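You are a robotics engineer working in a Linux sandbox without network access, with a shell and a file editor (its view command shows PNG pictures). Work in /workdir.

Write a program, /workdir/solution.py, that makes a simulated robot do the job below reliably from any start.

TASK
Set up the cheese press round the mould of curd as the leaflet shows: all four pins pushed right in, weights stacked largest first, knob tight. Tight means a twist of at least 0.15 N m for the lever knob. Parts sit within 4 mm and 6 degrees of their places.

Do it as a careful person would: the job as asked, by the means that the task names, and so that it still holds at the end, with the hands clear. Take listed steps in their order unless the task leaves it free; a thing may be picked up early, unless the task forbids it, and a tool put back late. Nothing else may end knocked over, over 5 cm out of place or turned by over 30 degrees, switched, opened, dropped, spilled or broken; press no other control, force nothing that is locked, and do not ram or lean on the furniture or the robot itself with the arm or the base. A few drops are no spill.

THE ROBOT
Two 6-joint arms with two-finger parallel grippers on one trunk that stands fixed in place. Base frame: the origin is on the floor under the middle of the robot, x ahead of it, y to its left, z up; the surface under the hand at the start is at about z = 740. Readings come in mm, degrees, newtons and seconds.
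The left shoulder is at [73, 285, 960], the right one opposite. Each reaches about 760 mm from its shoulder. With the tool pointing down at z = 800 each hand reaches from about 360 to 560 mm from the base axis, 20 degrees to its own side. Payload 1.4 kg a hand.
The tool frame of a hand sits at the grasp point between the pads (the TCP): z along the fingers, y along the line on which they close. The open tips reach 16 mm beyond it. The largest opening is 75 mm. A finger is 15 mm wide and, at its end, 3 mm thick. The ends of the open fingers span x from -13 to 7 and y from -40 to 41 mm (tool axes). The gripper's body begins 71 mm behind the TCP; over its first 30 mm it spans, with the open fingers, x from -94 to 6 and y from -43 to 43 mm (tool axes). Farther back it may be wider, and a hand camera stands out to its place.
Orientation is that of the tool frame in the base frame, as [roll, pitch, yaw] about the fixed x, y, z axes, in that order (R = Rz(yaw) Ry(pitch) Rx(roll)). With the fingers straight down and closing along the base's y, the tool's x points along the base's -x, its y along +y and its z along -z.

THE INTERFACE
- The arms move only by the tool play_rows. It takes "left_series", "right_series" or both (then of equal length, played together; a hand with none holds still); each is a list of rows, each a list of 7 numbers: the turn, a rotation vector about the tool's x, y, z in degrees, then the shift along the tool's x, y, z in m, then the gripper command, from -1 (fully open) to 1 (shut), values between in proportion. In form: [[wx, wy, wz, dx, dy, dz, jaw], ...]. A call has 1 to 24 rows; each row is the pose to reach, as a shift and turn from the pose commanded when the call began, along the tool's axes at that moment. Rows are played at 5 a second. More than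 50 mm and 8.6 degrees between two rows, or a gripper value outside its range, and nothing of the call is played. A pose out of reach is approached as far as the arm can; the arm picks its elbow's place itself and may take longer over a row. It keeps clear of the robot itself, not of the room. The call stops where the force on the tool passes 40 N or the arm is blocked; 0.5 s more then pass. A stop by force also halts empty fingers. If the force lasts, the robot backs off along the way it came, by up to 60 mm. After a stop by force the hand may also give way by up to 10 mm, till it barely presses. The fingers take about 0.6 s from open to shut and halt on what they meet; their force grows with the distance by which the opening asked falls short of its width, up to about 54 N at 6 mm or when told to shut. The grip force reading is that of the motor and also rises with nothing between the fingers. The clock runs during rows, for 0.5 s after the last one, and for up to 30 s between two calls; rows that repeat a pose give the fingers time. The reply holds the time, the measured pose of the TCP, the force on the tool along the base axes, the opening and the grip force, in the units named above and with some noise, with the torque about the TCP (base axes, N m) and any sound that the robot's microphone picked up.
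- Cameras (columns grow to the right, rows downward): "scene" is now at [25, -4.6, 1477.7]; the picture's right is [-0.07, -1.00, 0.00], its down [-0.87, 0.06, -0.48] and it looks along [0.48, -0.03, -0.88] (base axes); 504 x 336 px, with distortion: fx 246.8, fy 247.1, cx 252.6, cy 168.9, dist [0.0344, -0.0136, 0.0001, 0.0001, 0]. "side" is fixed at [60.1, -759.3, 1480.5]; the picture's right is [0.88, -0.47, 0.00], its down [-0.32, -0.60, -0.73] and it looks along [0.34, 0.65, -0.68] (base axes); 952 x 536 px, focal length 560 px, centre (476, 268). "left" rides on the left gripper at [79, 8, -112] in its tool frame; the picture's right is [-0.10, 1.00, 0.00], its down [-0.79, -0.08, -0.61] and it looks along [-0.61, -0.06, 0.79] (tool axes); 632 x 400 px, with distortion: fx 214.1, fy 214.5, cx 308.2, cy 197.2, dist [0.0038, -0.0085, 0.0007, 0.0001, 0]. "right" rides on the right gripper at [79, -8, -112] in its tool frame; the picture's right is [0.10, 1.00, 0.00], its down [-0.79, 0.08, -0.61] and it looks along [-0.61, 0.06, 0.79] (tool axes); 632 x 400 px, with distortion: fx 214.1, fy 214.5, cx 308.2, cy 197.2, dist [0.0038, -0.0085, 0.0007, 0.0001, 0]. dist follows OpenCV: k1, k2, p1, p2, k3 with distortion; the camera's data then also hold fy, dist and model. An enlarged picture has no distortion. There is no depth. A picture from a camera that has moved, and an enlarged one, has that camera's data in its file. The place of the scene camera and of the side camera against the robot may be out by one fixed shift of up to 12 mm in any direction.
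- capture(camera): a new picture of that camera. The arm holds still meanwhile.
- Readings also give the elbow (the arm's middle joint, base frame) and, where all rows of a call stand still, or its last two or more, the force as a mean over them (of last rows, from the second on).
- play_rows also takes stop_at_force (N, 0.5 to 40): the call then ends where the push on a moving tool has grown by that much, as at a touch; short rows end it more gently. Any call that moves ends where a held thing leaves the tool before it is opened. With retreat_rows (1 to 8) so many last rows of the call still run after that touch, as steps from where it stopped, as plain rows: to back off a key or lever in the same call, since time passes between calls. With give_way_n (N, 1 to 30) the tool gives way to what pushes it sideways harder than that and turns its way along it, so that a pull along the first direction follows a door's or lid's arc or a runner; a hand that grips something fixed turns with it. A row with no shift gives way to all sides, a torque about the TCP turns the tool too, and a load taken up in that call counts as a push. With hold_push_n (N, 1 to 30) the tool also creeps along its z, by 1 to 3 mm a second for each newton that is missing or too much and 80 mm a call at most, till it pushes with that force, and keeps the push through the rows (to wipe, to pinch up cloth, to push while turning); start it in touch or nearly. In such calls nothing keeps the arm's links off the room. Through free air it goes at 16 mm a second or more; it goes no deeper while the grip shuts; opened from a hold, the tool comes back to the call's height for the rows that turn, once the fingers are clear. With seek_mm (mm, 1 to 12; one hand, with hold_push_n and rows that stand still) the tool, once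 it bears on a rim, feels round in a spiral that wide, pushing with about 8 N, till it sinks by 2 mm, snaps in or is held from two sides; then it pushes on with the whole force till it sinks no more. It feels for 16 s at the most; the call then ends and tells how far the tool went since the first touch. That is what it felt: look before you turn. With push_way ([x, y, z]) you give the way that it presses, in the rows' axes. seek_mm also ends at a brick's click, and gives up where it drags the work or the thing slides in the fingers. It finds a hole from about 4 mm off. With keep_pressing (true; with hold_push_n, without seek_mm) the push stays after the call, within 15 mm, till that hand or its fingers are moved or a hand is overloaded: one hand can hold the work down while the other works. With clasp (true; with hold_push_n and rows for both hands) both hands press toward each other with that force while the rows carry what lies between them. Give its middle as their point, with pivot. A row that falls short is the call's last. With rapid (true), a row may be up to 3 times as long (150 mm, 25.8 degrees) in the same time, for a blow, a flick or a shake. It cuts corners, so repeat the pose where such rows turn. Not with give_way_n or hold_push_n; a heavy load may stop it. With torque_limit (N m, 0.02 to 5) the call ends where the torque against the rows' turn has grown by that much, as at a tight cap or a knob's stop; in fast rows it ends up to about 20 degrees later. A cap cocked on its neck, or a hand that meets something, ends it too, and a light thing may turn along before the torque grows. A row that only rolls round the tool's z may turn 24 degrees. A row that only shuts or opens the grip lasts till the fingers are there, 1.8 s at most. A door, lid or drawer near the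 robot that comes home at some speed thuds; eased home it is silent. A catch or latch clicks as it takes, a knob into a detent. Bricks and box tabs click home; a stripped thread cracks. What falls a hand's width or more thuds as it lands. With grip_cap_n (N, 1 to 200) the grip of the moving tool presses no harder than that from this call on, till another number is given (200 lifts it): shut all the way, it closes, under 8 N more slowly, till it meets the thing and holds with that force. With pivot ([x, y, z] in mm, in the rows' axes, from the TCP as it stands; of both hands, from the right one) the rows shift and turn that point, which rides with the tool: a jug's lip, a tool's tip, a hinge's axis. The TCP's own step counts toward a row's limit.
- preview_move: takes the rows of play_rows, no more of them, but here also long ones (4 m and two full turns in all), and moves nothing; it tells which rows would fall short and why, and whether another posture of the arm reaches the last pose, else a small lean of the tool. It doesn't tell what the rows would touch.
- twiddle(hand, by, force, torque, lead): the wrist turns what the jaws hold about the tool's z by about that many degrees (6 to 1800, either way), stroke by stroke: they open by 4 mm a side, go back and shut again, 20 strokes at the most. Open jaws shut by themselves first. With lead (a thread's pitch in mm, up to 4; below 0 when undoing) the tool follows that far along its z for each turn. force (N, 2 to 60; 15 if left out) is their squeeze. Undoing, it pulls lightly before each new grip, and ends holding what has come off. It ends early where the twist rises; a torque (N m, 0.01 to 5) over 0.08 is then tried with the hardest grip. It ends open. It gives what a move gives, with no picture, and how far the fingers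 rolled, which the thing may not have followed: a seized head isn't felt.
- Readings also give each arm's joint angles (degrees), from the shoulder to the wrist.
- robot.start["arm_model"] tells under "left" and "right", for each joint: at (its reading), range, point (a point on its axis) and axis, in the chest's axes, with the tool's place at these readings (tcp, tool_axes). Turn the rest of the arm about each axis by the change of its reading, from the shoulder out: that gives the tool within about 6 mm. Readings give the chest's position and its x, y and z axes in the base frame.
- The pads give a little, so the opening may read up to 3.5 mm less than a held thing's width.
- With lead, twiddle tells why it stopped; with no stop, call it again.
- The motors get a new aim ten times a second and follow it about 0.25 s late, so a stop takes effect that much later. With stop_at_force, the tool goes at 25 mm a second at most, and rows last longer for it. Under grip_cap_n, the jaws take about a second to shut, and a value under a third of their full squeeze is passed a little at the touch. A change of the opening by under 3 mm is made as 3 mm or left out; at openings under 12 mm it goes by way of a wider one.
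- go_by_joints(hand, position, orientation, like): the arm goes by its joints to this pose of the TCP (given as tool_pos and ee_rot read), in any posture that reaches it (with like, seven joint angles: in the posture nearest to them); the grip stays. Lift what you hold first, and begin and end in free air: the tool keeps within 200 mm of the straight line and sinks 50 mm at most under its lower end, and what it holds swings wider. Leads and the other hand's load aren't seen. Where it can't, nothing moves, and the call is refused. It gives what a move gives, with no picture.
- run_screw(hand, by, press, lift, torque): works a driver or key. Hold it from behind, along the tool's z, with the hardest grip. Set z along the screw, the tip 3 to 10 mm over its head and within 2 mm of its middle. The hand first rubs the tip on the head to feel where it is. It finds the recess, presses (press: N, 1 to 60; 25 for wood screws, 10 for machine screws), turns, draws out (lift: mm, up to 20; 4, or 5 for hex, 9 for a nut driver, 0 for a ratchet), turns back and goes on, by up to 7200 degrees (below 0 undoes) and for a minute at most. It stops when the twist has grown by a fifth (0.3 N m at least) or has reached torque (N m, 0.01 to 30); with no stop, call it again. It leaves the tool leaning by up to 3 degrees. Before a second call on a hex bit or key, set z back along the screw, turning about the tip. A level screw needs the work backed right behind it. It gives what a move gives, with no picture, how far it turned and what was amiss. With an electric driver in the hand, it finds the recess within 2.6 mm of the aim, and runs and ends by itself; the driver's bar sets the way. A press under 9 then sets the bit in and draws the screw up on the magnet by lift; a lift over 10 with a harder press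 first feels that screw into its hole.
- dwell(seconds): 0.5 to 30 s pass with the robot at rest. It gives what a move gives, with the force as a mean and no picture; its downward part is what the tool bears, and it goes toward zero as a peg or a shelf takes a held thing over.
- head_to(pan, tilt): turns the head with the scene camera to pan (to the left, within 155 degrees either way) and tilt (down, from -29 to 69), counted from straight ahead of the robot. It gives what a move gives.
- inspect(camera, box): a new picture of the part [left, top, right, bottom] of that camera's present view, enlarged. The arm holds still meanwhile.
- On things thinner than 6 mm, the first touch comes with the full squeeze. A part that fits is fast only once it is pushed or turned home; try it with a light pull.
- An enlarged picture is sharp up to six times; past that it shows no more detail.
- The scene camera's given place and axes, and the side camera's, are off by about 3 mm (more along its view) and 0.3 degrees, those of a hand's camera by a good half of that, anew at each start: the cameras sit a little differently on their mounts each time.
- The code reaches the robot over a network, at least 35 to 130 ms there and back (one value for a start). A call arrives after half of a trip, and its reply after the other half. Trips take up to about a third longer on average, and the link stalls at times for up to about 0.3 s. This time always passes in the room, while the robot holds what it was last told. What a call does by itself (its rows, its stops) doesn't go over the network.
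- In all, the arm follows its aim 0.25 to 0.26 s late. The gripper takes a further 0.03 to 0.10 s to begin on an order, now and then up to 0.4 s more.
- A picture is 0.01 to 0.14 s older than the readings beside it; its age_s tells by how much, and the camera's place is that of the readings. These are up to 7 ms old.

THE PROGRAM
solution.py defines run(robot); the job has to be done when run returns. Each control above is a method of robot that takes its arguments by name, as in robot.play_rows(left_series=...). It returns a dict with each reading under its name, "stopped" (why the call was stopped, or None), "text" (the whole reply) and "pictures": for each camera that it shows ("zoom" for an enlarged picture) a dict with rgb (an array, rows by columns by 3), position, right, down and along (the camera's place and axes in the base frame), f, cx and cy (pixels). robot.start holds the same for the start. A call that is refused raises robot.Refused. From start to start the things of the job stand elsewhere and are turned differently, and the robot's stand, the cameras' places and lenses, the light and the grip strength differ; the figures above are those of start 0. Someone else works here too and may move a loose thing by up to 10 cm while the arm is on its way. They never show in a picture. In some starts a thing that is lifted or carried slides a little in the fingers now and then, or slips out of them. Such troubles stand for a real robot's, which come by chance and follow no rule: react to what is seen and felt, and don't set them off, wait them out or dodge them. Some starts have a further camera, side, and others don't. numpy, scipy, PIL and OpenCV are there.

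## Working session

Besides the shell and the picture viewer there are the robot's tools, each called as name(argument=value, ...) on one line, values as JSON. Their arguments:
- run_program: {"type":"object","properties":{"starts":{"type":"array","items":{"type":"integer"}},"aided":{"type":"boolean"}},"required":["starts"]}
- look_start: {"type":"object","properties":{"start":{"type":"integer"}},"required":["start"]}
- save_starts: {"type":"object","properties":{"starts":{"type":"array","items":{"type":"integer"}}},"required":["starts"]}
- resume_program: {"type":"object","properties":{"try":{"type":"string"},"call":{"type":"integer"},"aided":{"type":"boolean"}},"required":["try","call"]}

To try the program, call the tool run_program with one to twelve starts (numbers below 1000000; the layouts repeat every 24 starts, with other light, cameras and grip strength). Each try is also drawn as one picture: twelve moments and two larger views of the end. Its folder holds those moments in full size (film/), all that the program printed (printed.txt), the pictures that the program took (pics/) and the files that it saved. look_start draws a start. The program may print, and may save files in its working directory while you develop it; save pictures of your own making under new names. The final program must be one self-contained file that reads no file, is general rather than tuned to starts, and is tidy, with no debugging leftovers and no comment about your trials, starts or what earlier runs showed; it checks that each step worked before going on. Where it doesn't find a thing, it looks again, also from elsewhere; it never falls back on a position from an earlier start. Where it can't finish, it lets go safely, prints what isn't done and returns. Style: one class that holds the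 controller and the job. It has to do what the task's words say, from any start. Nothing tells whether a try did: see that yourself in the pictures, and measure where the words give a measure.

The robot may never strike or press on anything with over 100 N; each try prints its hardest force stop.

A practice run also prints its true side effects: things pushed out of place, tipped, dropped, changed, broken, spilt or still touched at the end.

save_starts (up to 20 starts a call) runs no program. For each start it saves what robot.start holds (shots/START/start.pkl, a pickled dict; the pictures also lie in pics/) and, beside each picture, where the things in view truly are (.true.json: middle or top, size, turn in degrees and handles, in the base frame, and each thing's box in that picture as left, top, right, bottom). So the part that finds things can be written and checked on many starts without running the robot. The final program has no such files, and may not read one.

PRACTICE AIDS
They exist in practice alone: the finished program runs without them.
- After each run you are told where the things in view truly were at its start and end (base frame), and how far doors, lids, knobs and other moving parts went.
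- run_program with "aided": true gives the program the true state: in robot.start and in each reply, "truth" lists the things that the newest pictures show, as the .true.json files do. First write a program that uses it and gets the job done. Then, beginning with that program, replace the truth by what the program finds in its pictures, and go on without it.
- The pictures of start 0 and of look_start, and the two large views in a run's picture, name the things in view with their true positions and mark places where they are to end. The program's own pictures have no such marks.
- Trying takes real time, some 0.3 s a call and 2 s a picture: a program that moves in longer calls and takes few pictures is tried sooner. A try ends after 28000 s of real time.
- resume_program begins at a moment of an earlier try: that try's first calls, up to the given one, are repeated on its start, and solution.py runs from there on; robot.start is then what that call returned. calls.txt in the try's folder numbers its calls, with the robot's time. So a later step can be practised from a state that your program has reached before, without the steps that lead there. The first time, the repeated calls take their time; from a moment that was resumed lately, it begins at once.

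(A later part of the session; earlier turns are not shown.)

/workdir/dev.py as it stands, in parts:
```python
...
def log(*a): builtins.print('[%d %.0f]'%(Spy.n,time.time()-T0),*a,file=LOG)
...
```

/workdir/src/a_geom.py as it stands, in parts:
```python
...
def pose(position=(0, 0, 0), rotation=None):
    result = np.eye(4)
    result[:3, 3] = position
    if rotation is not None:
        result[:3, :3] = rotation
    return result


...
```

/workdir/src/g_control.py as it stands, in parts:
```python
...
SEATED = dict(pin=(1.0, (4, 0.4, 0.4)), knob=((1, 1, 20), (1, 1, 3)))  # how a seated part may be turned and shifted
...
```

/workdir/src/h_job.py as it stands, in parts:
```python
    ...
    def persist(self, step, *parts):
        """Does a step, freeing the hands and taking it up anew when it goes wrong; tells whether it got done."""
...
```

run_program(starts=[49,50,51,53,55,58,61,63,65,71], aided=true)

```text
start 49: the program ran to its end; ended at 1498 s after 684 calls; force stops 0; side effects: none; picture: runs/039_start49/film.png
truly, at the start (base frame, mm): press frame middle [493.0, -56.0, 850.0], turned 86.0 degrees; whey pan middle [483.0, 217.0, 750.0], turned 10.0 degrees; cheese mould middle [333.0, 168.0, 775.0], turned -112.0 degrees; follower disc middle [319.0, 375.0, 761.0], turned -13.0 degrees; guide bar middle [338.0, -52.0, 749.0], turned -88.0 degrees; plunger rod middle [237.0, 245.0, 777.0], turned 42.0 degrees; press lever middle [235.0, 44.0, 781.0], turned 89.0 degrees; steel pin middle [308.0, -216.0, 749.0], turned -117.0 degrees; steel pin middle [289.0, -253.0, 749.0], turned -117.0 degrees; steel pin middle [270.0, -289.0, 749.0], turned -117.0 degrees; steel pin middle [251.0, -327.0, 749.0], turned -117.0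 degrees; black weight middle [419.0, -297.0, 746.0], turned -173.0 degrees; red weight middle [694.0, -384.0, 746.0], turned -97.0 degrees; green weight middle [529.0, -312.0, 746.0], turned -35.0 degrees; yellow weight middle [459.0, -416.0, 746.0], turned -107.0 degrees; lever knob middle [542.0, -440.0, 754.0], turned -27.0 degrees
truly, at the end (base frame, mm): press frame middle [447.0, -45.0, 850.0], turned -157.0 degrees; whey pan middle [475.0, -33.0, 780.0], turned 44.0 degrees; cheese mould middle [476.0, -33.0, 809.0], turned -120.0 degrees; follower disc middle [477.0, -32.0, 835.0], turned -21.0 degrees; guide bar middle [475.0, -33.0, 884.0], turned -157.0 degrees; plunger rod middle [476.0, -33.0, 883.0], turned 6.0 degrees; press lever middle [466.0, -36.0, 961.0], turned -157.0 degrees; steel pin middle [399.0, -71.0, 946.0], turned -157.0 degrees; steel pin middle [555.0, -3.0, 930.0], turned -157.0 degrees; steel pin middle [394.0, -62.0, 897.0], turned -157.0 degrees; steel pin middle [552.0, 5.0, 897.0], turned -157.0 degrees; black weight middle [338.0, -92.0, 944.0], turned -105.0 degrees; red weight middle [337.0, -92.0, 956.0], turned -74.0 degrees; green weight middle [337.0, -92.0, 968.0], turned -11.0 degrees; yellow weight middle [337.0, -93.0, 980.0], turned -23.0 degrees; lever knob middle [336.0, -93.0, 1000.0], turned -54.0 degrees

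start 50: the program ran to its end; ended at 306 s after 160 calls; force stops 0; side effects: none; picture: runs/039_start50/film.png
truly, at the start (base frame, mm): press frame middle [556.0, -8.0, 850.0], turned -102.0 degrees; whey pan middle [342.0, 382.0, 750.0], turned 170.0 degrees; cheese mould middle [391.0, 150.0, 775.0], turned 93.0 degrees; follower disc middle [541.0, 296.0, 761.0], turned 158.0 degrees; guide bar middle [389.0, -38.0, 749.0], turned -94.0 degrees; plunger rod middle [385.0, 269.0, 777.0], turned 77.0 degrees; press lever middle [294.0, -63.0, 781.0], turned -83.0 degrees; steel pin middle [321.0, -317.0, 749.0], turned -101.0 degrees; steel pin middle [312.0, -358.0, 749.0], turned -101.0 degrees; steel pin middle [305.0, -398.0, 749.0], turned -101.0 degrees; steel pin middle [297.0, -439.0, 749.0], turned -101.0 degrees; black weight middle [442.0, -324.0, 746.0], turned -74.0 degrees; red weight middle [518.0, -361.0, 746.0], turned -86.0 degrees; green weight middle [549.0, -256.0, 746.0], turned -118.0 degrees; yellow weight middle [466.0, -432.0, 746.0], turned -124.0 degrees; lever knob middle [588.0, -592.0, 754.0], turned -17.0 degrees
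truly, at the end (base frame, mm): press frame middle [522.0, -12.0, 850.0], turned -105.0 degrees; whey pan middle [342.0, 382.0, 750.0], turned 170.0 degrees; cheese mould middle [391.0, 150.0, 775.0], turned 93.0 degrees; follower disc middle [541.0, 296.0, 761.0], turned 158.0 degrees; guide bar middle [487.0, -514.0, 749.0], turned -180.0 degrees; plunger rod middle [385.0, 269.0, 777.0], turned 77.0 degrees; press lever middle [294.0, -63.0, 781.0], turned -83.0 degrees; steel pin middle [321.0, -317.0, 749.0], turned -101.0 degrees; steel pin middle [312.0, -358.0, 749.0], turned -101.0 degrees; steel pin middle [305.0, -398.0, 749.0], turned -101.0 degrees; steel pin middle [297.0, -439.0, 749.0], turned -101.0 degrees; black weight middle [442.0, -324.0, 746.0], turned -74.0 degrees; red weight middle [518.0, -361.0, 746.0], turned -86.0 degrees; green weight middle [549.0, -256.0, 746.0], turned -118.0 degrees; yellow weight middle [466.0, -432.0, 746.0], turned -124.0 degrees; lever knob middle [588.0, -592.0, 754.0], turned -17.0 degrees

start 51: the program ran to its end; ended at 292 s after 152 calls; force stops 0; side effects: none; picture: runs/039_start51/film.png
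truly, at the start (base frame, mm): press frame middle [547.0, -60.0, 850.0], turned -82.0 degrees; whey pan middle [596.0, 197.0, 750.0], turned -107.0 degrees; cheese mould middle [378.0, 184.0, 775.0], turned -175.0 degrees; follower disc middle [389.0, 434.0, 761.0], turned -111.0 degrees; guide bar middle [369.0, -55.0, 749.0], turned -107.0 degrees; plunger rod middle [509.0, 329.0, 777.0], turned 95.0 degrees; press lever middle [277.0, -75.0, 781.0], turned -92.0 degrees; steel pin middle [311.0, -341.0, 749.0], turned -79.0 degrees; steel pin middle [319.0, -382.0, 749.0], turned -79.0 degrees; steel pin middle [326.0, -422.0, 749.0], turned -79.0 degrees; steel pin middle [334.0, -463.0, 749.0], turned -79.0 degrees; black weight middle [465.0, -286.0, 746.0], turned 109.0 degrees; red weight middle [551.0, -454.0, 746.0], turned 131.0 degrees; green weight middle [587.0, -309.0, 746.0], turned -94.0 degrees; yellow weight middle [529.0, -371.0, 746.0], turned -105.0 degrees; lever knob middle [426.0, -511.0, 754.0], turned 42.0 degrees
truly, at the end (base frame, mm): press frame middle [502.0, -76.0, 850.0], turned -86.0 degrees; whey pan middle [596.0, 197.0, 750.0], turned -107.0 degrees; cheese mould middle [378.0, 184.0, 775.0], turned -175.0 degrees; follower disc middle [389.0, 434.0, 761.0], turned -111.0 degrees; guide bar middle [366.0, -55.0, 749.0], turned -105.0 degrees; plunger rod middle [509.0, 329.0, 777.0], turned 95.0 degrees; press lever middle [277.0, -75.0, 781.0], turned -92.0 degrees; steel pin middle [311.0, -341.0, 749.0], turned -79.0 degrees; steel pin middle [319.0, -382.0, 749.0], turned -79.0 degrees; steel pin middle [326.0, -422.0, 749.0], turned -79.0 degrees; steel pin middle [334.0, -463.0, 749.0], turned -79.0 degrees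; black weight middle [369.0, -631.0, 746.0], turned 49.0 degrees; red weight middle [551.0, -454.0, 746.0], turned 131.0 degrees; green weight middle [587.0, -309.0, 746.0], turned -94.0 degrees; yellow weight middle [529.0, -371.0, 746.0], turned -105.0 degrees; lever knob middle [426.0, -511.0, 754.0], turned 42.0 degrees

start 53: the program ran to its end; ended at 1304 s after 614 calls; force stops 0; side effects: none; picture: runs/039_start53/film.png
truly, at the start (base frame, mm): press frame middle [510.0, -20.0, 850.0], turned -90.0 degrees; whey pan middle [544.0, 220.0, 750.0], turned -1.0 degrees; cheese mould middle [354.0, 270.0, 775.0], turned -67.0 degrees; follower disc middle [523.0, 423.0, 761.0], turned 15.0 degrees; guide bar middle [359.0, -41.0, 749.0], turned -87.0 degrees; plunger rod middle [438.0, 361.0, 777.0], turned -101.0 degrees; press lever middle [286.0, -67.0, 781.0], turned -93.0 degrees; steel pin middle [373.0, -235.0, 749.0], turned -96.0 degrees; steel pin middle [369.0, -277.0, 749.0], turned -96.0 degrees; steel pin middle [365.0, -317.0, 749.0], turned -96.0 degrees; steel pin middle [361.0, -359.0, 749.0], turned -96.0 degrees; black weight middle [552.0, -231.0, 746.0], turned -87.0 degrees; red weight middle [732.0, -263.0, 746.0], turned -146.0 degrees; green weight middle [707.0, -178.0, 746.0], turned 32.0 degrees; yellow weight middle [471.0, -260.0, 746.0], turned -174.0 degrees; lever knob middle [575.0, -431.0, 754.0], turned 31.0 degrees
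truly, at the end (base frame, mm): press frame middle [451.0, -12.0, 850.0], turned -113.0 degrees; whey pan middle [464.0, 16.0, 780.0], turned -22.0 degrees; cheese mould middle [465.0, 16.0, 809.0], turned 147.0 degrees; follower disc middle [465.0, 16.0, 835.0], turned -22.0 degrees; guide bar middle [463.0, 16.0, 884.0], turned -113.0 degrees; plunger rod middle [464.0, 16.0, 883.0], turned -122.0 degrees; press lever middle [459.0, 8.0, 961.0], turned -113.0 degrees; steel pin middle [434.0, -65.0, 946.0], turned -113.0 degrees; steel pin middle [500.0, 92.0, 930.0], turned -113.0 degrees; steel pin middle [425.0, -60.0, 897.0], turned -112.0 degrees; steel pin middle [492.0, 95.0, 897.0], turned -113.0 degrees; black weight middle [404.0, -122.0, 944.0], turned -66.0 degrees; red weight middle [404.0, -123.0, 956.0], turned -109.0 degrees; green weight middle [403.0, -123.0, 968.0], turned 53.0 degrees; yellow weight middle [403.0, -122.0, 980.0], turned -179.0 degrees; lever knob middle [404.0, -123.0, 1000.0], turned 13.0 degrees

start 55: the program ran to its end; ended at 752 s after 390 calls; force stops 0; side effects: none; picture: runs/039_start55/film.png
truly, at the start (base frame, mm): press frame middle [484.0, 235.0, 850.0], turned -90.0 degrees; whey pan middle [618.0, 490.0, 750.0], turned -6.0 degrees; cheese mould middle [358.0, 507.0, 775.0], turned 5.0 degrees; follower disc middle [445.0, 633.0, 761.0], turned -11.0 degrees; guide bar middle [353.0, 221.0, 749.0], turned -88.0 degrees; plunger rod middle [371.0, 423.0, 777.0], turned -168.0 degrees; press lever middle [236.0, 273.0, 781.0], turned -93.0 degrees; steel pin middle [295.0, -2.0, 749.0], turned -82.0 degrees; steel pin middle [301.0, -44.0, 749.0], turned -82.0 degrees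; steel pin middle [307.0, -84.0, 749.0], turned -82.0 degrees; steel pin middle [313.0, -126.0, 749.0], turned -82.0 degrees; black weight middle [395.0, 27.0, 746.0], turned -86.0 degrees; red weight middle [551.0, -142.0, 746.0], turned 95.0 degrees; green weight middle [501.0, 29.0, 746.0], turned 57.0 degrees; yellow weight middle [466.0, -140.0, 746.0], turned -107.0 degrees; lever knob middle [573.0, -216.0, 754.0], turned 82.0 degrees
truly, at the end (base frame, mm): press frame middle [448.0, 308.0, 850.0], turned -120.0 degrees; whey pan middle [464.0, 333.0, 780.0], turned -4.0 degrees; cheese mould middle [464.0, 334.0, 809.0], turned 32.0 degrees; follower disc middle [463.0, 335.0, 835.0], turned -87.0 degrees; guide bar middle [462.0, 333.0, 884.0], turned 60.0 degrees; plunger rod middle [463.0, 333.0, 883.0], turned -138.0 degrees; press lever middle [459.0, 327.0, 961.0], turned -120.0 degrees; steel pin middle [295.0, -3.0, 749.0], turned -82.0 degrees; steel pin middle [359.0, 234.0, 776.0], turned 173.0 degrees; steel pin middle [416.0, 262.0, 897.0], turned -118.0 degrees; steel pin middle [501.0, 409.0, 897.0], turned -120.0 degrees; black weight middle [395.0, 27.0, 746.0], turned -86.0 degrees; red weight middle [551.0, -142.0, 746.0], turned 95.0 degrees; green weight middle [501.0, 29.0, 746.0], turned 57.0 degrees; yellow weight middle [466.0, -140.0, 746.0], turned -107.0 degrees; lever knob middle [573.0, -216.0, 754.0], turned 82.0 degrees

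start 58: the program ran to its end; ended at 1076 s after 534 calls; force stops 0; side effects: cheese weight yellow on the floor; picture: runs/039_start58/film.png
truly, at the start (base frame, mm): press frame middle [446.0, 223.0, 850.0], turned -90.0 degrees; whey pan middle [547.0, 474.0, 750.0], turned 170.0 degrees; cheese mould middle [360.0, 508.0, 775.0], turned -120.0 degrees; follower disc middle [373.0, 722.0, 761.0], turned -26.0 degrees; guide bar middle [325.0, 260.0, 749.0], turned -90.0 degrees; plunger rod middle [601.0, 669.0, 777.0], turned 107.0 degrees; press lever middle [242.0, 280.0, 781.0], turned -83.0 degrees; steel pin middle [310.0, 42.0, 749.0], turned -86.0 degrees; steel pin middle [313.0, 0.0, 749.0], turned -86.0 degrees; steel pin middle [316.0, -41.0, 749.0], turned -86.0 degrees; steel pin middle [319.0, -83.0, 749.0], turned -86.0 degrees; black weight middle [439.0, -30.0, 746.0], turned -74.0 degrees; red weight middle [593.0, -45.0, 746.0], turned -88.0 degrees; green weight middle [588.0, 52.0, 746.0], turned 97.0 degrees; yellow weight middle [447.0, -133.0, 746.0], turned 166.0 degrees; lever knob middle [606.0, -204.0, 754.0], turned -97.0 degrees
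truly, at the end (base frame, mm): press frame middle [459.0, 75.0, 850.0], turned -92.0 degrees; whey pan middle [460.0, 104.0, 780.0], turned 94.0 degrees; cheese mould middle [461.0, 102.0, 809.0], turned 108.0 degrees; follower disc middle [461.0, 103.0, 835.0], turned -87.0 degrees; guide bar middle [460.0, 104.0, 884.0], turned -92.0 degrees; plunger rod middle [461.0, 104.0, 883.0], turned 61.0 degrees; press lever middle [460.0, 96.0, 961.0], turned -91.0 degrees; steel pin middle [463.0, 19.0, 946.0], turned -92.0 degrees; steel pin middle [468.0, 189.0, 930.0], turned -92.0 degrees; steel pin middle [452.0, 20.0, 897.0], turned -92.0 degrees; steel pin middle [457.0, 191.0, 897.0], turned -92.0 degrees; black weight middle [456.0, -44.0, 944.0], turned -33.0 degrees; red weight middle [457.0, -45.0, 956.0], turned -105.0 degrees; green weight middle [455.0, -46.0, 968.0], turned 37.0 degrees; yellow weight middle [-172.0, -1488.0, 6.0], turned -61.0 degrees; lever knob middle [606.0, -204.0, 754.0], turned -97.0 degrees

start 61: the program ran to its end; ended at 1442 s after 691 calls; force stops 0; side effects: none; picture: runs/039_start61/film.png
truly, at the start (base frame, mm): press frame middle [510.0, -20.0, 850.0], turned -90.0 degrees; whey pan middle [529.0, 246.0, 750.0], turned -159.0 degrees; cheese mould middle [391.0, 261.0, 775.0], turned -81.0 degrees; follower disc middle [399.0, 440.0, 761.0], turned 52.0 degrees; guide bar middle [355.0, -60.0, 749.0], turned 92.0 degrees; plunger rod middle [635.0, 215.0, 777.0], turned -143.0 degrees; press lever middle [289.0, 287.0, 781.0], turned 88.0 degrees; steel pin middle [308.0, -290.0, 749.0], turned -96.0 degrees; steel pin middle [304.0, -332.0, 749.0], turned -96.0 degrees; steel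 pin middle [300.0, -373.0, 749.0], turned -96.0 degrees; steel pin middle [296.0, -414.0, 749.0], turned -96.0 degrees; black weight middle [465.0, -271.0, 746.0], turned -89.0 degrees; red weight middle [627.0, -352.0, 746.0], turned -162.0 degrees; green weight middle [546.0, -280.0, 746.0], turned 124.0 degrees; yellow weight middle [505.0, -366.0, 746.0], turned 23.0 degrees; lever knob middle [437.0, -468.0, 754.0], turned -111.0 degrees
truly, at the end (base frame, mm): press frame middle [475.0, -29.0, 850.0], turned -111.0 degrees; whey pan middle [487.0, -1.0, 780.0], turned 148.0 degrees; cheese mould middle [488.0, -1.0, 809.0], turned 153.0 degrees; follower disc middle [488.0, -1.0, 835.0], turned 30.0 degrees; guide bar middle [486.0, -1.0, 884.0], turned 69.0 degrees; plunger rod middle [487.0, 0.0, 883.0], turned -165.0 degrees; press lever middle [482.0, -9.0, 961.0], turned -111.0 degrees; steel pin middle [460.0, -82.0, 946.0], turned -110.0 degrees; steel pin middle [521.0, 77.0, 930.0], turned -112.0 degrees; steel pin middle [451.0, -80.0, 897.0], turned -111.0 degrees; steel pin middle [513.0, 80.0, 897.0], turned -111.0 degrees; black weight middle [431.0, -141.0, 944.0], turned -96.0 degrees; red weight middle [432.0, -141.0, 956.0], turned -139.0 degrees; green weight middle [431.0, -141.0, 968.0], turned 147.0 degrees; yellow weight middle [431.0, -142.0, 980.0], turned 78.0 degrees; lever knob middle [430.0, -141.0, 1000.0], turned -108.0 degrees

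start 63: the program ran to its end; ended at 422 s after 192 calls; force stops 0; side effects: none; picture: runs/039_start63/film.png
truly, at the start (base frame, mm): press frame middle [602.0, -77.0, 850.0], turned 91.0 degrees; whey pan middle [582.0, 239.0, 750.0], turned -82.0 degrees; cheese mould middle [443.0, 147.0, 775.0], turned -132.0 degrees; follower disc middle [490.0, 378.0, 761.0], turned 137.0 degrees; guide bar middle [431.0, -73.0, 749.0], turned -98.0 degrees; plunger rod middle [360.0, 328.0, 777.0], turned -1.0 degrees; press lever middle [336.0, -51.0, 781.0], turned -94.0 degrees; steel pin middle [392.0, -359.0, 749.0], turned -89.0 degrees; steel pin middle [393.0, -401.0, 749.0], turned -89.0 degrees; steel pin middle [394.0, -442.0, 749.0], turned -89.0 degrees; steel pin middle [395.0, -484.0, 749.0], turned -89.0 degrees; black weight middle [372.0, -262.0, 746.0], turned -83.0 degrees; red weight middle [667.0, -469.0, 746.0], turned -125.0 degrees; green weight middle [632.0, -331.0, 746.0], turned -109.0 degrees; yellow weight middle [531.0, -407.0, 746.0], turned -161.0 degrees; lever knob middle [546.0, -511.0, 754.0], turned 26.0 degrees
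truly, at the end (base frame, mm): press frame middle [589.0, -76.0, 850.0], turned 92.0 degrees; whey pan middle [582.0, 239.0, 750.0], turned -82.0 degrees; cheese mould middle [443.0, 147.0, 775.0], turned -132.0 degrees; follower disc middle [490.0, 378.0, 761.0], turned 137.0 degrees; guide bar middle [457.0, -656.0, 749.0], turned -180.0 degrees; plunger rod middle [360.0, 328.0, 777.0], turned -1.0 degrees; press lever middle [488.0, -568.0, 781.0], turned -180.0 degrees; steel pin middle [392.0, -359.0, 749.0], turned -89.0 degrees; steel pin middle [393.0, -401.0, 749.0], turned -89.0 degrees; steel pin middle [394.0, -442.0, 749.0], turned -89.0 degrees; steel pin middle [395.0, -484.0, 749.0], turned -89.0 degrees; black weight middle [486.0, -330.0, 746.0], turned -158.0 degrees; red weight middle [667.0, -469.0, 746.0], turned -125.0 degrees; green weight middle [632.0, -331.0, 746.0], turned -109.0 degrees; yellow weight middle [531.0, -407.0, 746.0], turned -161.0 degrees; lever knob middle [546.0, -511.0, 754.0], turned 26.0 degrees

start 65: the program ran to its end; ended at 1309 s after 635 calls; force stops 0; side effects: none; picture: runs/039_start65/film.png
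truly, at the start (base frame, mm): press frame middle [536.0, 222.0, 850.0], turned -88.0 degrees; whey pan middle [577.0, 513.0, 750.0], turned -42.0 degrees; cheese mould middle [392.0, 392.0, 775.0], turned 84.0 degrees; follower disc middle [380.0, 576.0, 761.0], turned 166.0 degrees; guide bar middle [391.0, 178.0, 749.0], turned -95.0 degrees; plunger rod middle [485.0, 634.0, 777.0], turned -32.0 degrees; press lever middle [305.0, 282.0, 781.0], turned -88.0 degrees; steel pin middle [325.0, -101.0, 749.0], turned -72.0 degrees; steel pin middle [338.0, -141.0, 749.0], turned -72.0 degrees; steel pin middle [351.0, -180.0, 749.0], turned -72.0 degrees; steel pin middle [363.0, -220.0, 749.0], turned -72.0 degrees; black weight middle [454.0, -68.0, 746.0], turned -95.0 degrees; red weight middle [550.0, -17.0, 746.0], turned -78.0 degrees; green weight middle [633.0, 1.0, 746.0], turned -160.0 degrees; yellow weight middle [572.0, -108.0, 746.0], turned -101.0 degrees; lever knob middle [505.0, -171.0, 754.0], turned 125.0 degrees
truly, at the end (base frame, mm): press frame middle [502.0, 259.0, 850.0], turned -120.0 degrees; whey pan middle [517.0, 285.0, 780.0], turned -52.0 degrees; cheese mould middle [518.0, 286.0, 809.0], turned 142.0 degrees; follower disc middle [520.0, 286.0, 835.0], turned 121.0 degrees; guide bar middle [517.0, 285.0, 884.0], turned 60.0 degrees; plunger rod middle [519.0, 285.0, 883.0], turned -77.0 degrees; press lever middle [513.0, 278.0, 961.0], turned -120.0 degrees; steel pin middle [480.0, 209.0, 946.0], turned -120.0 degrees; steel pin middle [565.0, 356.0, 930.0], turned -120.0 degrees; steel pin middle [470.0, 213.0, 897.0], turned -120.0 degrees; steel pin middle [557.0, 361.0, 897.0], turned -120.0 degrees; black weight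 middle [441.0, 156.0, 944.0], turned -50.0 degrees; red weight middle [441.0, 155.0, 956.0], turned -63.0 degrees; green weight middle [441.0, 155.0, 968.0], turned 169.0 degrees; yellow weight middle [441.0, 155.0, 980.0], turned -87.0 degrees; lever knob middle [441.0, 155.0, 1000.0], turned 106.0 degrees

start 71: the program ran to its end; ended at 1374 s after 642 calls; force stops 0; side effects: none; picture: runs/039_start71/film.png
truly, at the start (base frame, mm): press frame middle [472.0, 255.0, 850.0], turned 83.0 degrees; whey pan middle [563.0, 593.0, 750.0], turned 106.0 degrees; cheese mould middle [317.0, 511.0, 775.0], turned -120.0 degrees; follower disc middle [331.0, 643.0, 761.0], turned -88.0 degrees; guide bar middle [308.0, 238.0, 749.0], turned -90.0 degrees; plunger rod middle [435.0, 544.0, 777.0], turned 139.0 degrees; press lever middle [237.0, 277.0, 781.0], turned -94.0 degrees; steel pin middle [309.0, -31.0, 749.0], turned -112.0 degrees; steel pin middle [294.0, -70.0, 749.0], turned -112.0 degrees; steel pin middle [278.0, -108.0, 749.0], turned -112.0 degrees; steel pin middle [263.0, -147.0, 749.0], turned -112.0 degrees; black weight middle [409.0, -16.0, 746.0], turned -86.0 degrees; red weight middle [643.0, -30.0, 746.0], turned -133.0 degrees; green weight middle [560.0, -27.0, 746.0], turned -164.0 degrees; yellow weight middle [444.0, -110.0, 746.0], turned -82.0 degrees; lever knob middle [418.0, -291.0, 754.0], turned 41.0 degrees
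truly, at the end (base frame, mm): press frame middle [448.0, 280.0, 850.0], turned -121.0 degrees; whey pan middle [464.0, 307.0, 780.0], turned 88.0 degrees; cheese mould middle [465.0, 308.0, 809.0], turned -76.0 degrees; follower disc middle [466.0, 308.0, 835.0], turned -165.0 degrees; guide bar middle [464.0, 306.0, 884.0], turned -121.0 degrees; plunger rod middle [465.0, 307.0, 883.0], turned 107.0 degrees; press lever middle [459.0, 299.0, 961.0], turned -121.0 degrees; steel pin middle [424.0, 230.0, 946.0], turned -121.0 degrees; steel pin middle [512.0, 377.0, 930.0], turned -121.0 degrees; steel pin middle [416.0, 236.0, 897.0], turned -121.0 degrees; steel pin middle [504.0, 382.0, 897.0], turned -122.0 degrees; black weight middle [386.0, 179.0, 944.0], turned -28.0 degrees; red weight middle [385.0, 179.0, 956.0], turned -105.0 degrees; green weight middle [385.0, 178.0, 968.0], turned -152.0 degrees; yellow weight middle [385.0, 178.0, 980.0], turned -53.0 degrees; lever knob middle [385.0, 177.0, 1000.0], turned 81.0 degrees
```

```bash
cd /workdir; cat > ov.sh <<'EOF'
#!/bin/bash
for d in runs/$1_*; do echo "## $d"; grep -E "PRINT|STOPPED|SOUND|HAULED|SEATED .* False|Trouble|Error|RSS|DEVERR|FOUND" $d/log.txt | sed -e 's/array//g' -e 's/  */ /g' -e 's/\[ /[/g' -e 's/ \]/]/g' -e 's/; the commanded pose.*//' -e 's/@persist.persist\?//' | grep -v "torque grew" | cut -c1-${W:-170}; done
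EOF
chmod +x ov.sh; ./ov.sh 039
```

```text
## runs/039_start49
[39 357] STOPPED stopped in row 9 (right hand): the arm was blocked
[39 357] PRINT Mishap: the right arm was stopped in row 9 (right hand): the arm was blocked
[57 409] STOPPED stopped in row 2 (right hand): the arm was blocked
[66 440] HAULED [446. -46.1] -157.52513133656944 wanted [445. -45.] -157.7979261465414
[252 1077] SEATED pin1 False short 7.7
[252 1077] PRINT Mishap: the pin is not right in its place. @persist/mount
[341 1398] SEATED lever False short 4.1
[341 1398] PRINT Mishap: the lever is not right in its place. @persist/mount
[663 2995] STOPPED stopped in row 16 (right hand): the held thing left the tool
[684 3044] PRINT The cheese press is set up. 
[684 3044] RSS 353 cpu 163 t 1497.6
## runs/039_start50
[37 330] STOPPED stopped in row 2 (left hand): the arm was blocked
[38 334] STOPPED stopped in row 3 (left hand): the arm was blocked
[39 339] STOPPED stopped in row 8 (left hand): the arm was blocked
[39 339] PRINT Mishap: the left arm was stopped in row 8 (left hand): the arm was blocked
[55 386] STOPPED stopped in row 2 (left hand): the arm was blocked
[56 389] STOPPED stopped in row 3 (left hand): the arm was blocked
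[57 396] STOPPED stopped in row 8 (left hand): the arm was blocked
[57 396] PRINT Mishap: the left arm was stopped in row 8 (left hand): the arm was blocked
[71 435] STOPPED stopped in row 2 (left hand): the arm was blocked
[72 438] STOPPED stopped in row 3 (left hand): the arm was blocked
[73 443] STOPPED stopped in row 8 (left hand): the arm was blocked
[73 443] PRINT Mishap: the left arm was stopped in row 8 (left hand): the arm was blocked
[87 481] STOPPED stopped in row 2 (left hand): the arm was blocked
[88 484] STOPPED stopped in row 3 (left hand): the arm was blocked
[89 489] STOPPED stopped in row 7 (left hand): the arm was blocked
[89 489] PRINT Mishap: the left arm was stopped in row 7 (left hand): the arm was blocked
[103 528] STOPPED stopped in row 2 (left hand): the arm was blocked
[104 531] STOPPED stopped in row 3 (left hand): the arm was blocked
[105 536] STOPPED stopped in row 7 (left hand): the arm was blocked
[105 536] PRINT Mishap: the left arm was stopped in row 7 (left hand): the arm was blocked
[121 575] STOPPED stopped in row 2 (left hand): the arm was blocked
[122 579] STOPPED stopped in row 7 (left hand): the arm was blocked
[122 579] PRINT Mishap: the left arm was stopped in row 7 (left hand): the arm was blocked
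[136 618] STOPPED stopped in row 2 (left hand): the arm was blocked
[137 621] STOPPED stopped in row 3 (left hand): the arm was blocked
[138 626] STOPPED stopped in row 7 (left hand): the arm was blocked
[138 626] PRINT Mishap: the left arm was stopped in row 7 (left hand): the arm was blocked
[152 666] STOPPED stopped in row 2 (left hand): the arm was blocked
[153 670] STOPPED stopped in row 3 (left hand): the arm was blocked
[154 676] STOPPED stopped in row 7 (left hand): the arm was blocked
[154 676] PRINT Mishap: the left arm was stopped in row 7 (left hand): the arm was blocked
[160 694] PRINT Not done: standing the frame, fitting the pan, fitting the mould, fitting the follower, fitting the bar, fitting the pin0, fitting the pin1, fitting the p
[160 694] RSS 295 cpu 71 t 306.1
## runs/039_start51
[32 290] STOPPED stopped in row 2 (right hand): the arm was blocked
[33 294] STOPPED stopped in row 4 (right hand): the arm was blocked
[34 299] STOPPED stopped in row 7 (right hand): the arm was blocked
[34 299] PRINT Mishap: the right arm was stopped in row 7 (right hand): the arm was blocked
[50 350] STOPPED stopped in row 2 (right hand): the arm was blocked
[51 355] STOPPED stopped in row 6 (right hand): the arm was blocked
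[51 355] PRINT Mishap: the right arm was stopped in row 6 (right hand): the arm was blocked
[66 399] STOPPED stopped in row 2 (right hand): the arm was blocked
[67 405] STOPPED stopped in row 7 (right hand): the arm was blocked
[67 405] PRINT Mishap: the right arm was stopped in row 7 (right hand): the arm was blocked
[81 446] STOPPED stopped in row 2 (right hand): the arm was blocked
[82 450] STOPPED stopped in row 4 (right hand): the arm was blocked
[83 455] STOPPED stopped in row 7 (right hand): the arm was blocked
[83 455] PRINT Mishap: the right arm was stopped in row 7 (right hand): the arm was blocked
[97 494] STOPPED stopped in row 2 (right hand): the arm was blocked
[98 498] STOPPED stopped in row 4 (right hand): the arm was blocked
[99 504] STOPPED stopped in row 7 (right hand): the arm was blocked
[99 504] PRINT Mishap: the right arm was stopped in row 7 (right hand): the arm was blocked
[114 540] STOPPED stopped in row 2 (right hand): the arm was blocked
[115 544] STOPPED stopped in row 7 (right hand): the arm was blocked
[115 544] PRINT Mishap: the right arm was stopped in row 7 (right hand): the arm was blocked
[129 581] STOPPED stopped in row 2 (right hand): the arm was blocked
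[130 585] STOPPED stopped in row 4 (right hand): the arm was blocked
[131 590] STOPPED stopped in row 7 (right hand): the arm was blocked
[131 590] PRINT Mishap: the right arm was stopped in row 7 (right hand): the arm was blocked
[145 626] STOPPED stopped in row 2 (right hand): the arm was blocked
[146 630] STOPPED stopped in row 4 (right hand): the arm was blocked
[147 637] STOPPED stopped in row 7 (right hand): the arm was blocked
[147 637] PRINT Mishap: the right arm was stopped in row 7 (right hand): the arm was blocked
[152 653] PRINT Not done: standing the frame, fitting the pan, fitting the mould, fitting the follower, fitting the bar, fitting the pin0, fitting the pin1, fitting the p
[152 653] RSS 287 cpu 73 t 292.0
## runs/039_start53
[45 363] HAULED [443.9 -9.] -112.72148562569 wanted [445. 0.] -110.00000000000001
[186 852] SEATED pin0 False short 6.0
[186 852] PRINT Mishap: the pin is not right in its place. @persist/mount
[614 2877] PRINT The cheese press is set up. 
[614 2877] RSS 269 cpu 132 t 1303.6
## runs/039_start55
[43 397] HAULED [448.6 301.5] -119.9826416337498 wanted [445. 300.] -119.99999999999997
[52 427] PRINT Mishap: the pan did not come between the pads. @persist/mount/take/grip
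[63 456] PRINT Mishap: the pan did not come between the pads. @persist/mount/take/grip
[73 481] PRINT Mishap: the pan did not come between the pads. @persist/mount/take/grip
[83 507] PRINT Mishap: the pan did not come between the pads. @persist/mount/take/grip
[345 1423] STOPPED stopped in row 23 (left hand): the held thing left the tool
[345 1423] SOUND heard: thud
[345 1423] PRINT Mishap: the pin slipped out of the fingers. @persist/mount/insert/travel/drive/note/note
[354 1445] PRINT Mishap: the left arm can't reach. @persist/find/sightings/other_views/travel
[360 1458] PRINT Mishap: the left arm can't reach. @persist/find/sightings/other_views/travel
[366 1472] PRINT Mishap: the left arm can't reach. @persist/find/sightings/other_views/travel
[372 1487] PRINT Mishap: the left arm can't reach. @persist/find/sightings/other_views/travel
[378 1500] PRINT Mishap: the left arm can't reach. @persist/find/sightings/other_views/travel
[384 1514] PRINT Mishap: the left arm can't reach. @persist/find/sightings/other_views/travel
[390 1528] PRINT Mishap: the left arm can't reach. @persist/find/sightings/other_views/travel
[390 1528] PRINT Not done: fitting the pin2, fitting the pin3, fitting the black, fitting the red, fitting the green, fitting the yellow, fitting the knob, tightening the
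[390 1528] RSS 307 cpu 136 t 748.5
## runs/039_start58
[15 214] STOPPED stopped in row 7 (left hand): the held thing left the tool
[15 214] PRINT Mishap: the bar slipped out of the fingers. @persist/place_frame/<genexpr>/move_aside/take/back_off/slide/drive/note/note
[24 244] FOUND bar [335.5 253.1 740.] [0. 0. 1.] TRUE [([333.0, 260.0, 749.0], 0)]
[31 358] FOUND black [500.1 -76.2 740.] [0. 0. 1.] TRUE [([498.0, -69.0, 746.0], 0)]
[31 358] PRINT Mishap: the black was not where it had been. @persist/place_frame/<genexpr>/move_aside/take/grip
[71 590] HAULED [462.5 66.6] -91.0170179291303 wanted [460. 75.] -90.0
[489 2192] STOPPED stopped in row 12 (right hand): the held thing left the tool
[489 2192] SOUND heard: thud, thud
[489 2192] PRINT Mishap: the yellow slipped out of the fingers. @persist/mount/insert/travel/drive/note/note
[490 2195] SOUND heard: thud
[498 2216] PRINT Mishap: the left arm can't reach. @persist/find/sightings/other_views/travel
[504 2226] PRINT Mishap: the left arm can't reach. @persist/find/sightings/other_views/travel
[510 2238] PRINT Mishap: the left arm can't reach. @persist/find/sightings/other_views/travel
[516 2248] PRINT Mishap: the left arm can't reach. @persist/find/sightings/other_views/travel
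[522 2258] PRINT Mishap: the left arm can't reach. @persist/find/sightings/other_views/travel
[528 2268] PRINT Mishap: the left arm can't reach. @persist/find/sightings/other_views/travel
[534 2277] PRINT Mishap: the left arm can't reach. @persist/find/sightings/other_views/travel
[534 2277] PRINT Not done: fitting the yellow, fitting the knob, tightening the knob. 
[534 2277] RSS 348 cpu 222 t 1074.3
## runs/039_start61
[37 314] STOPPED stopped in row 5 (left hand): the arm was blocked
[37 314] PRINT Mishap: the left arm was stopped in row 5 (left hand): the arm was blocked
[66 411] FOUND frame [475.9 -23.7 740.] [0. 0. 1.] TRUE [([475.0, -29.0, 850.0], 0)]
[66 411] HAULED [475.9 -23.7] -111.01288085220409 wanted [460. -30.] -119.99999999999999
[70 428] FOUND pan [596.7 287.7 740.] [0. 0. 1.] TRUE [([596.0, 282.0, 750.0], 0)]
[70 428] PRINT Mishap: the pan was not where it had been. @persist/mount/take/grip
[266 1162] SEATED pin1 False short 3.8
[266 1162] PRINT Mishap: the pin is not right in its place. @persist/mount
[691 3115] PRINT The cheese press is set up. 
[691 3115] RSS 308 cpu 155 t 1442.2
## runs/039_start63
[68 655] STOPPED stopped in row 2 (right hand): the arm was blocked
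[69 660] STOPPED stopped in row 7 (right hand): the arm was blocked
[69 660] PRINT Mishap: the right arm was stopped in row 7 (right hand): the arm was blocked
[85 705] STOPPED stopped in row 2 (right hand): the arm was blocked
[86 710] STOPPED stopped in row 7 (right hand): the arm was blocked
[86 710] PRINT Mishap: the right arm was stopped in row 7 (right hand): the arm was blocked
[101 749] STOPPED stopped in row 2 (right hand): the arm was blocked
[102 755] STOPPED stopped in row 7 (right hand): the arm was blocked
[102 755] PRINT Mishap: the right arm was stopped in row 7 (right hand): the arm was blocked
[117 791] STOPPED stopped in row 2 (right hand): the arm was blocked
[118 797] STOPPED stopped in row 7 (right hand): the arm was blocked
[118 797] PRINT Mishap: the right arm was stopped in row 7 (right hand): the arm was blocked
[133 831] STOPPED stopped in row 2 (right hand): the arm was blocked
[134 834] STOPPED stopped in row 3 (right hand): the arm was blocked
[135 838] STOPPED stopped in row 7 (right hand): the arm was blocked
[135 838] PRINT Mishap: the right arm was stopped in row 7 (right hand): the arm was blocked
[150 872] STOPPED stopped in row 2 (right hand): the arm was blocked
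[151 876] STOPPED stopped in row 3 (right hand): the arm was blocked
[152 881] STOPPED stopped in row 7 (right hand): the arm was blocked
[152 881] PRINT Mishap: the right arm was stopped in row 7 (right hand): the arm was blocked
[169 926] STOPPED stopped in row 2 (right hand): the arm was blocked
[170 932] STOPPED stopped in row 6 (right hand): the arm was blocked
[170 932] PRINT Mishap: the right arm was stopped in row 6 (right hand): the arm was blocked
[184 970] STOPPED stopped in row 2 (right hand): the arm was blocked
[185 974] STOPPED stopped in row 3 (right hand): the arm was blocked
[186 979] STOPPED stopped in row 7 (right hand): the arm was blocked
[186 979] PRINT Mishap: the right arm was stopped in row 7 (right hand): the arm was blocked
[192 1000] PRINT Not done: standing the frame, fitting the pan, fitting the mould, fitting the follower, fitting the bar, fitting the pin0, fitting the pin1, fitting the 
[192 1000] RSS 255 cpu 196 t 421.8
## runs/039_start65
[39 359] STOPPED stopped in row 5 (left hand): the arm was blocked
[43 370] HAULED [493.4 255.2] -120.31040733121493 wanted [490. 255.] -119.99999999999997
[52 406] STOPPED stopped in row 6 (left hand): the held thing left the tool
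[52 406] PRINT Mishap: the pan slipped out of the fingers. @persist/mount/insert/travel/drive/note/note
[60 423] FOUND pan [488.1 553.7 740.] [0. 0. 1.] TRUE [([497.0, 559.0, 750.0], 0)]
[128 660] FOUND bar [415.9 776.7 740.] [0. 0. 1.] TRUE [([425.0, 779.0, 749.0], 0)]
[128 660] PRINT Mishap: the bar was not where it had been. @persist/mount/take/grip
[248 1068] SEATED pin1 False short 4.3
[248 1068] PRINT Mishap: the pin is not right in its place. @persist/mount
[635 2929] PRINT The cheese press is set up. 
[635 2929] RSS 311 cpu 155 t 1309.2
## runs/039_start71
[45 479] HAULED [446.8 296.7] 160.58066023212132 wanted [445. 300.] 161.46988536732164
[66 551] HAULED [445.1 282.3] -121.21369415365794 wanted [445. 300.] -120.00000000000001
[642 3045] PRINT The cheese press is set up. 
[642 3045] RSS 325 cpu 171 t 1373.6
```

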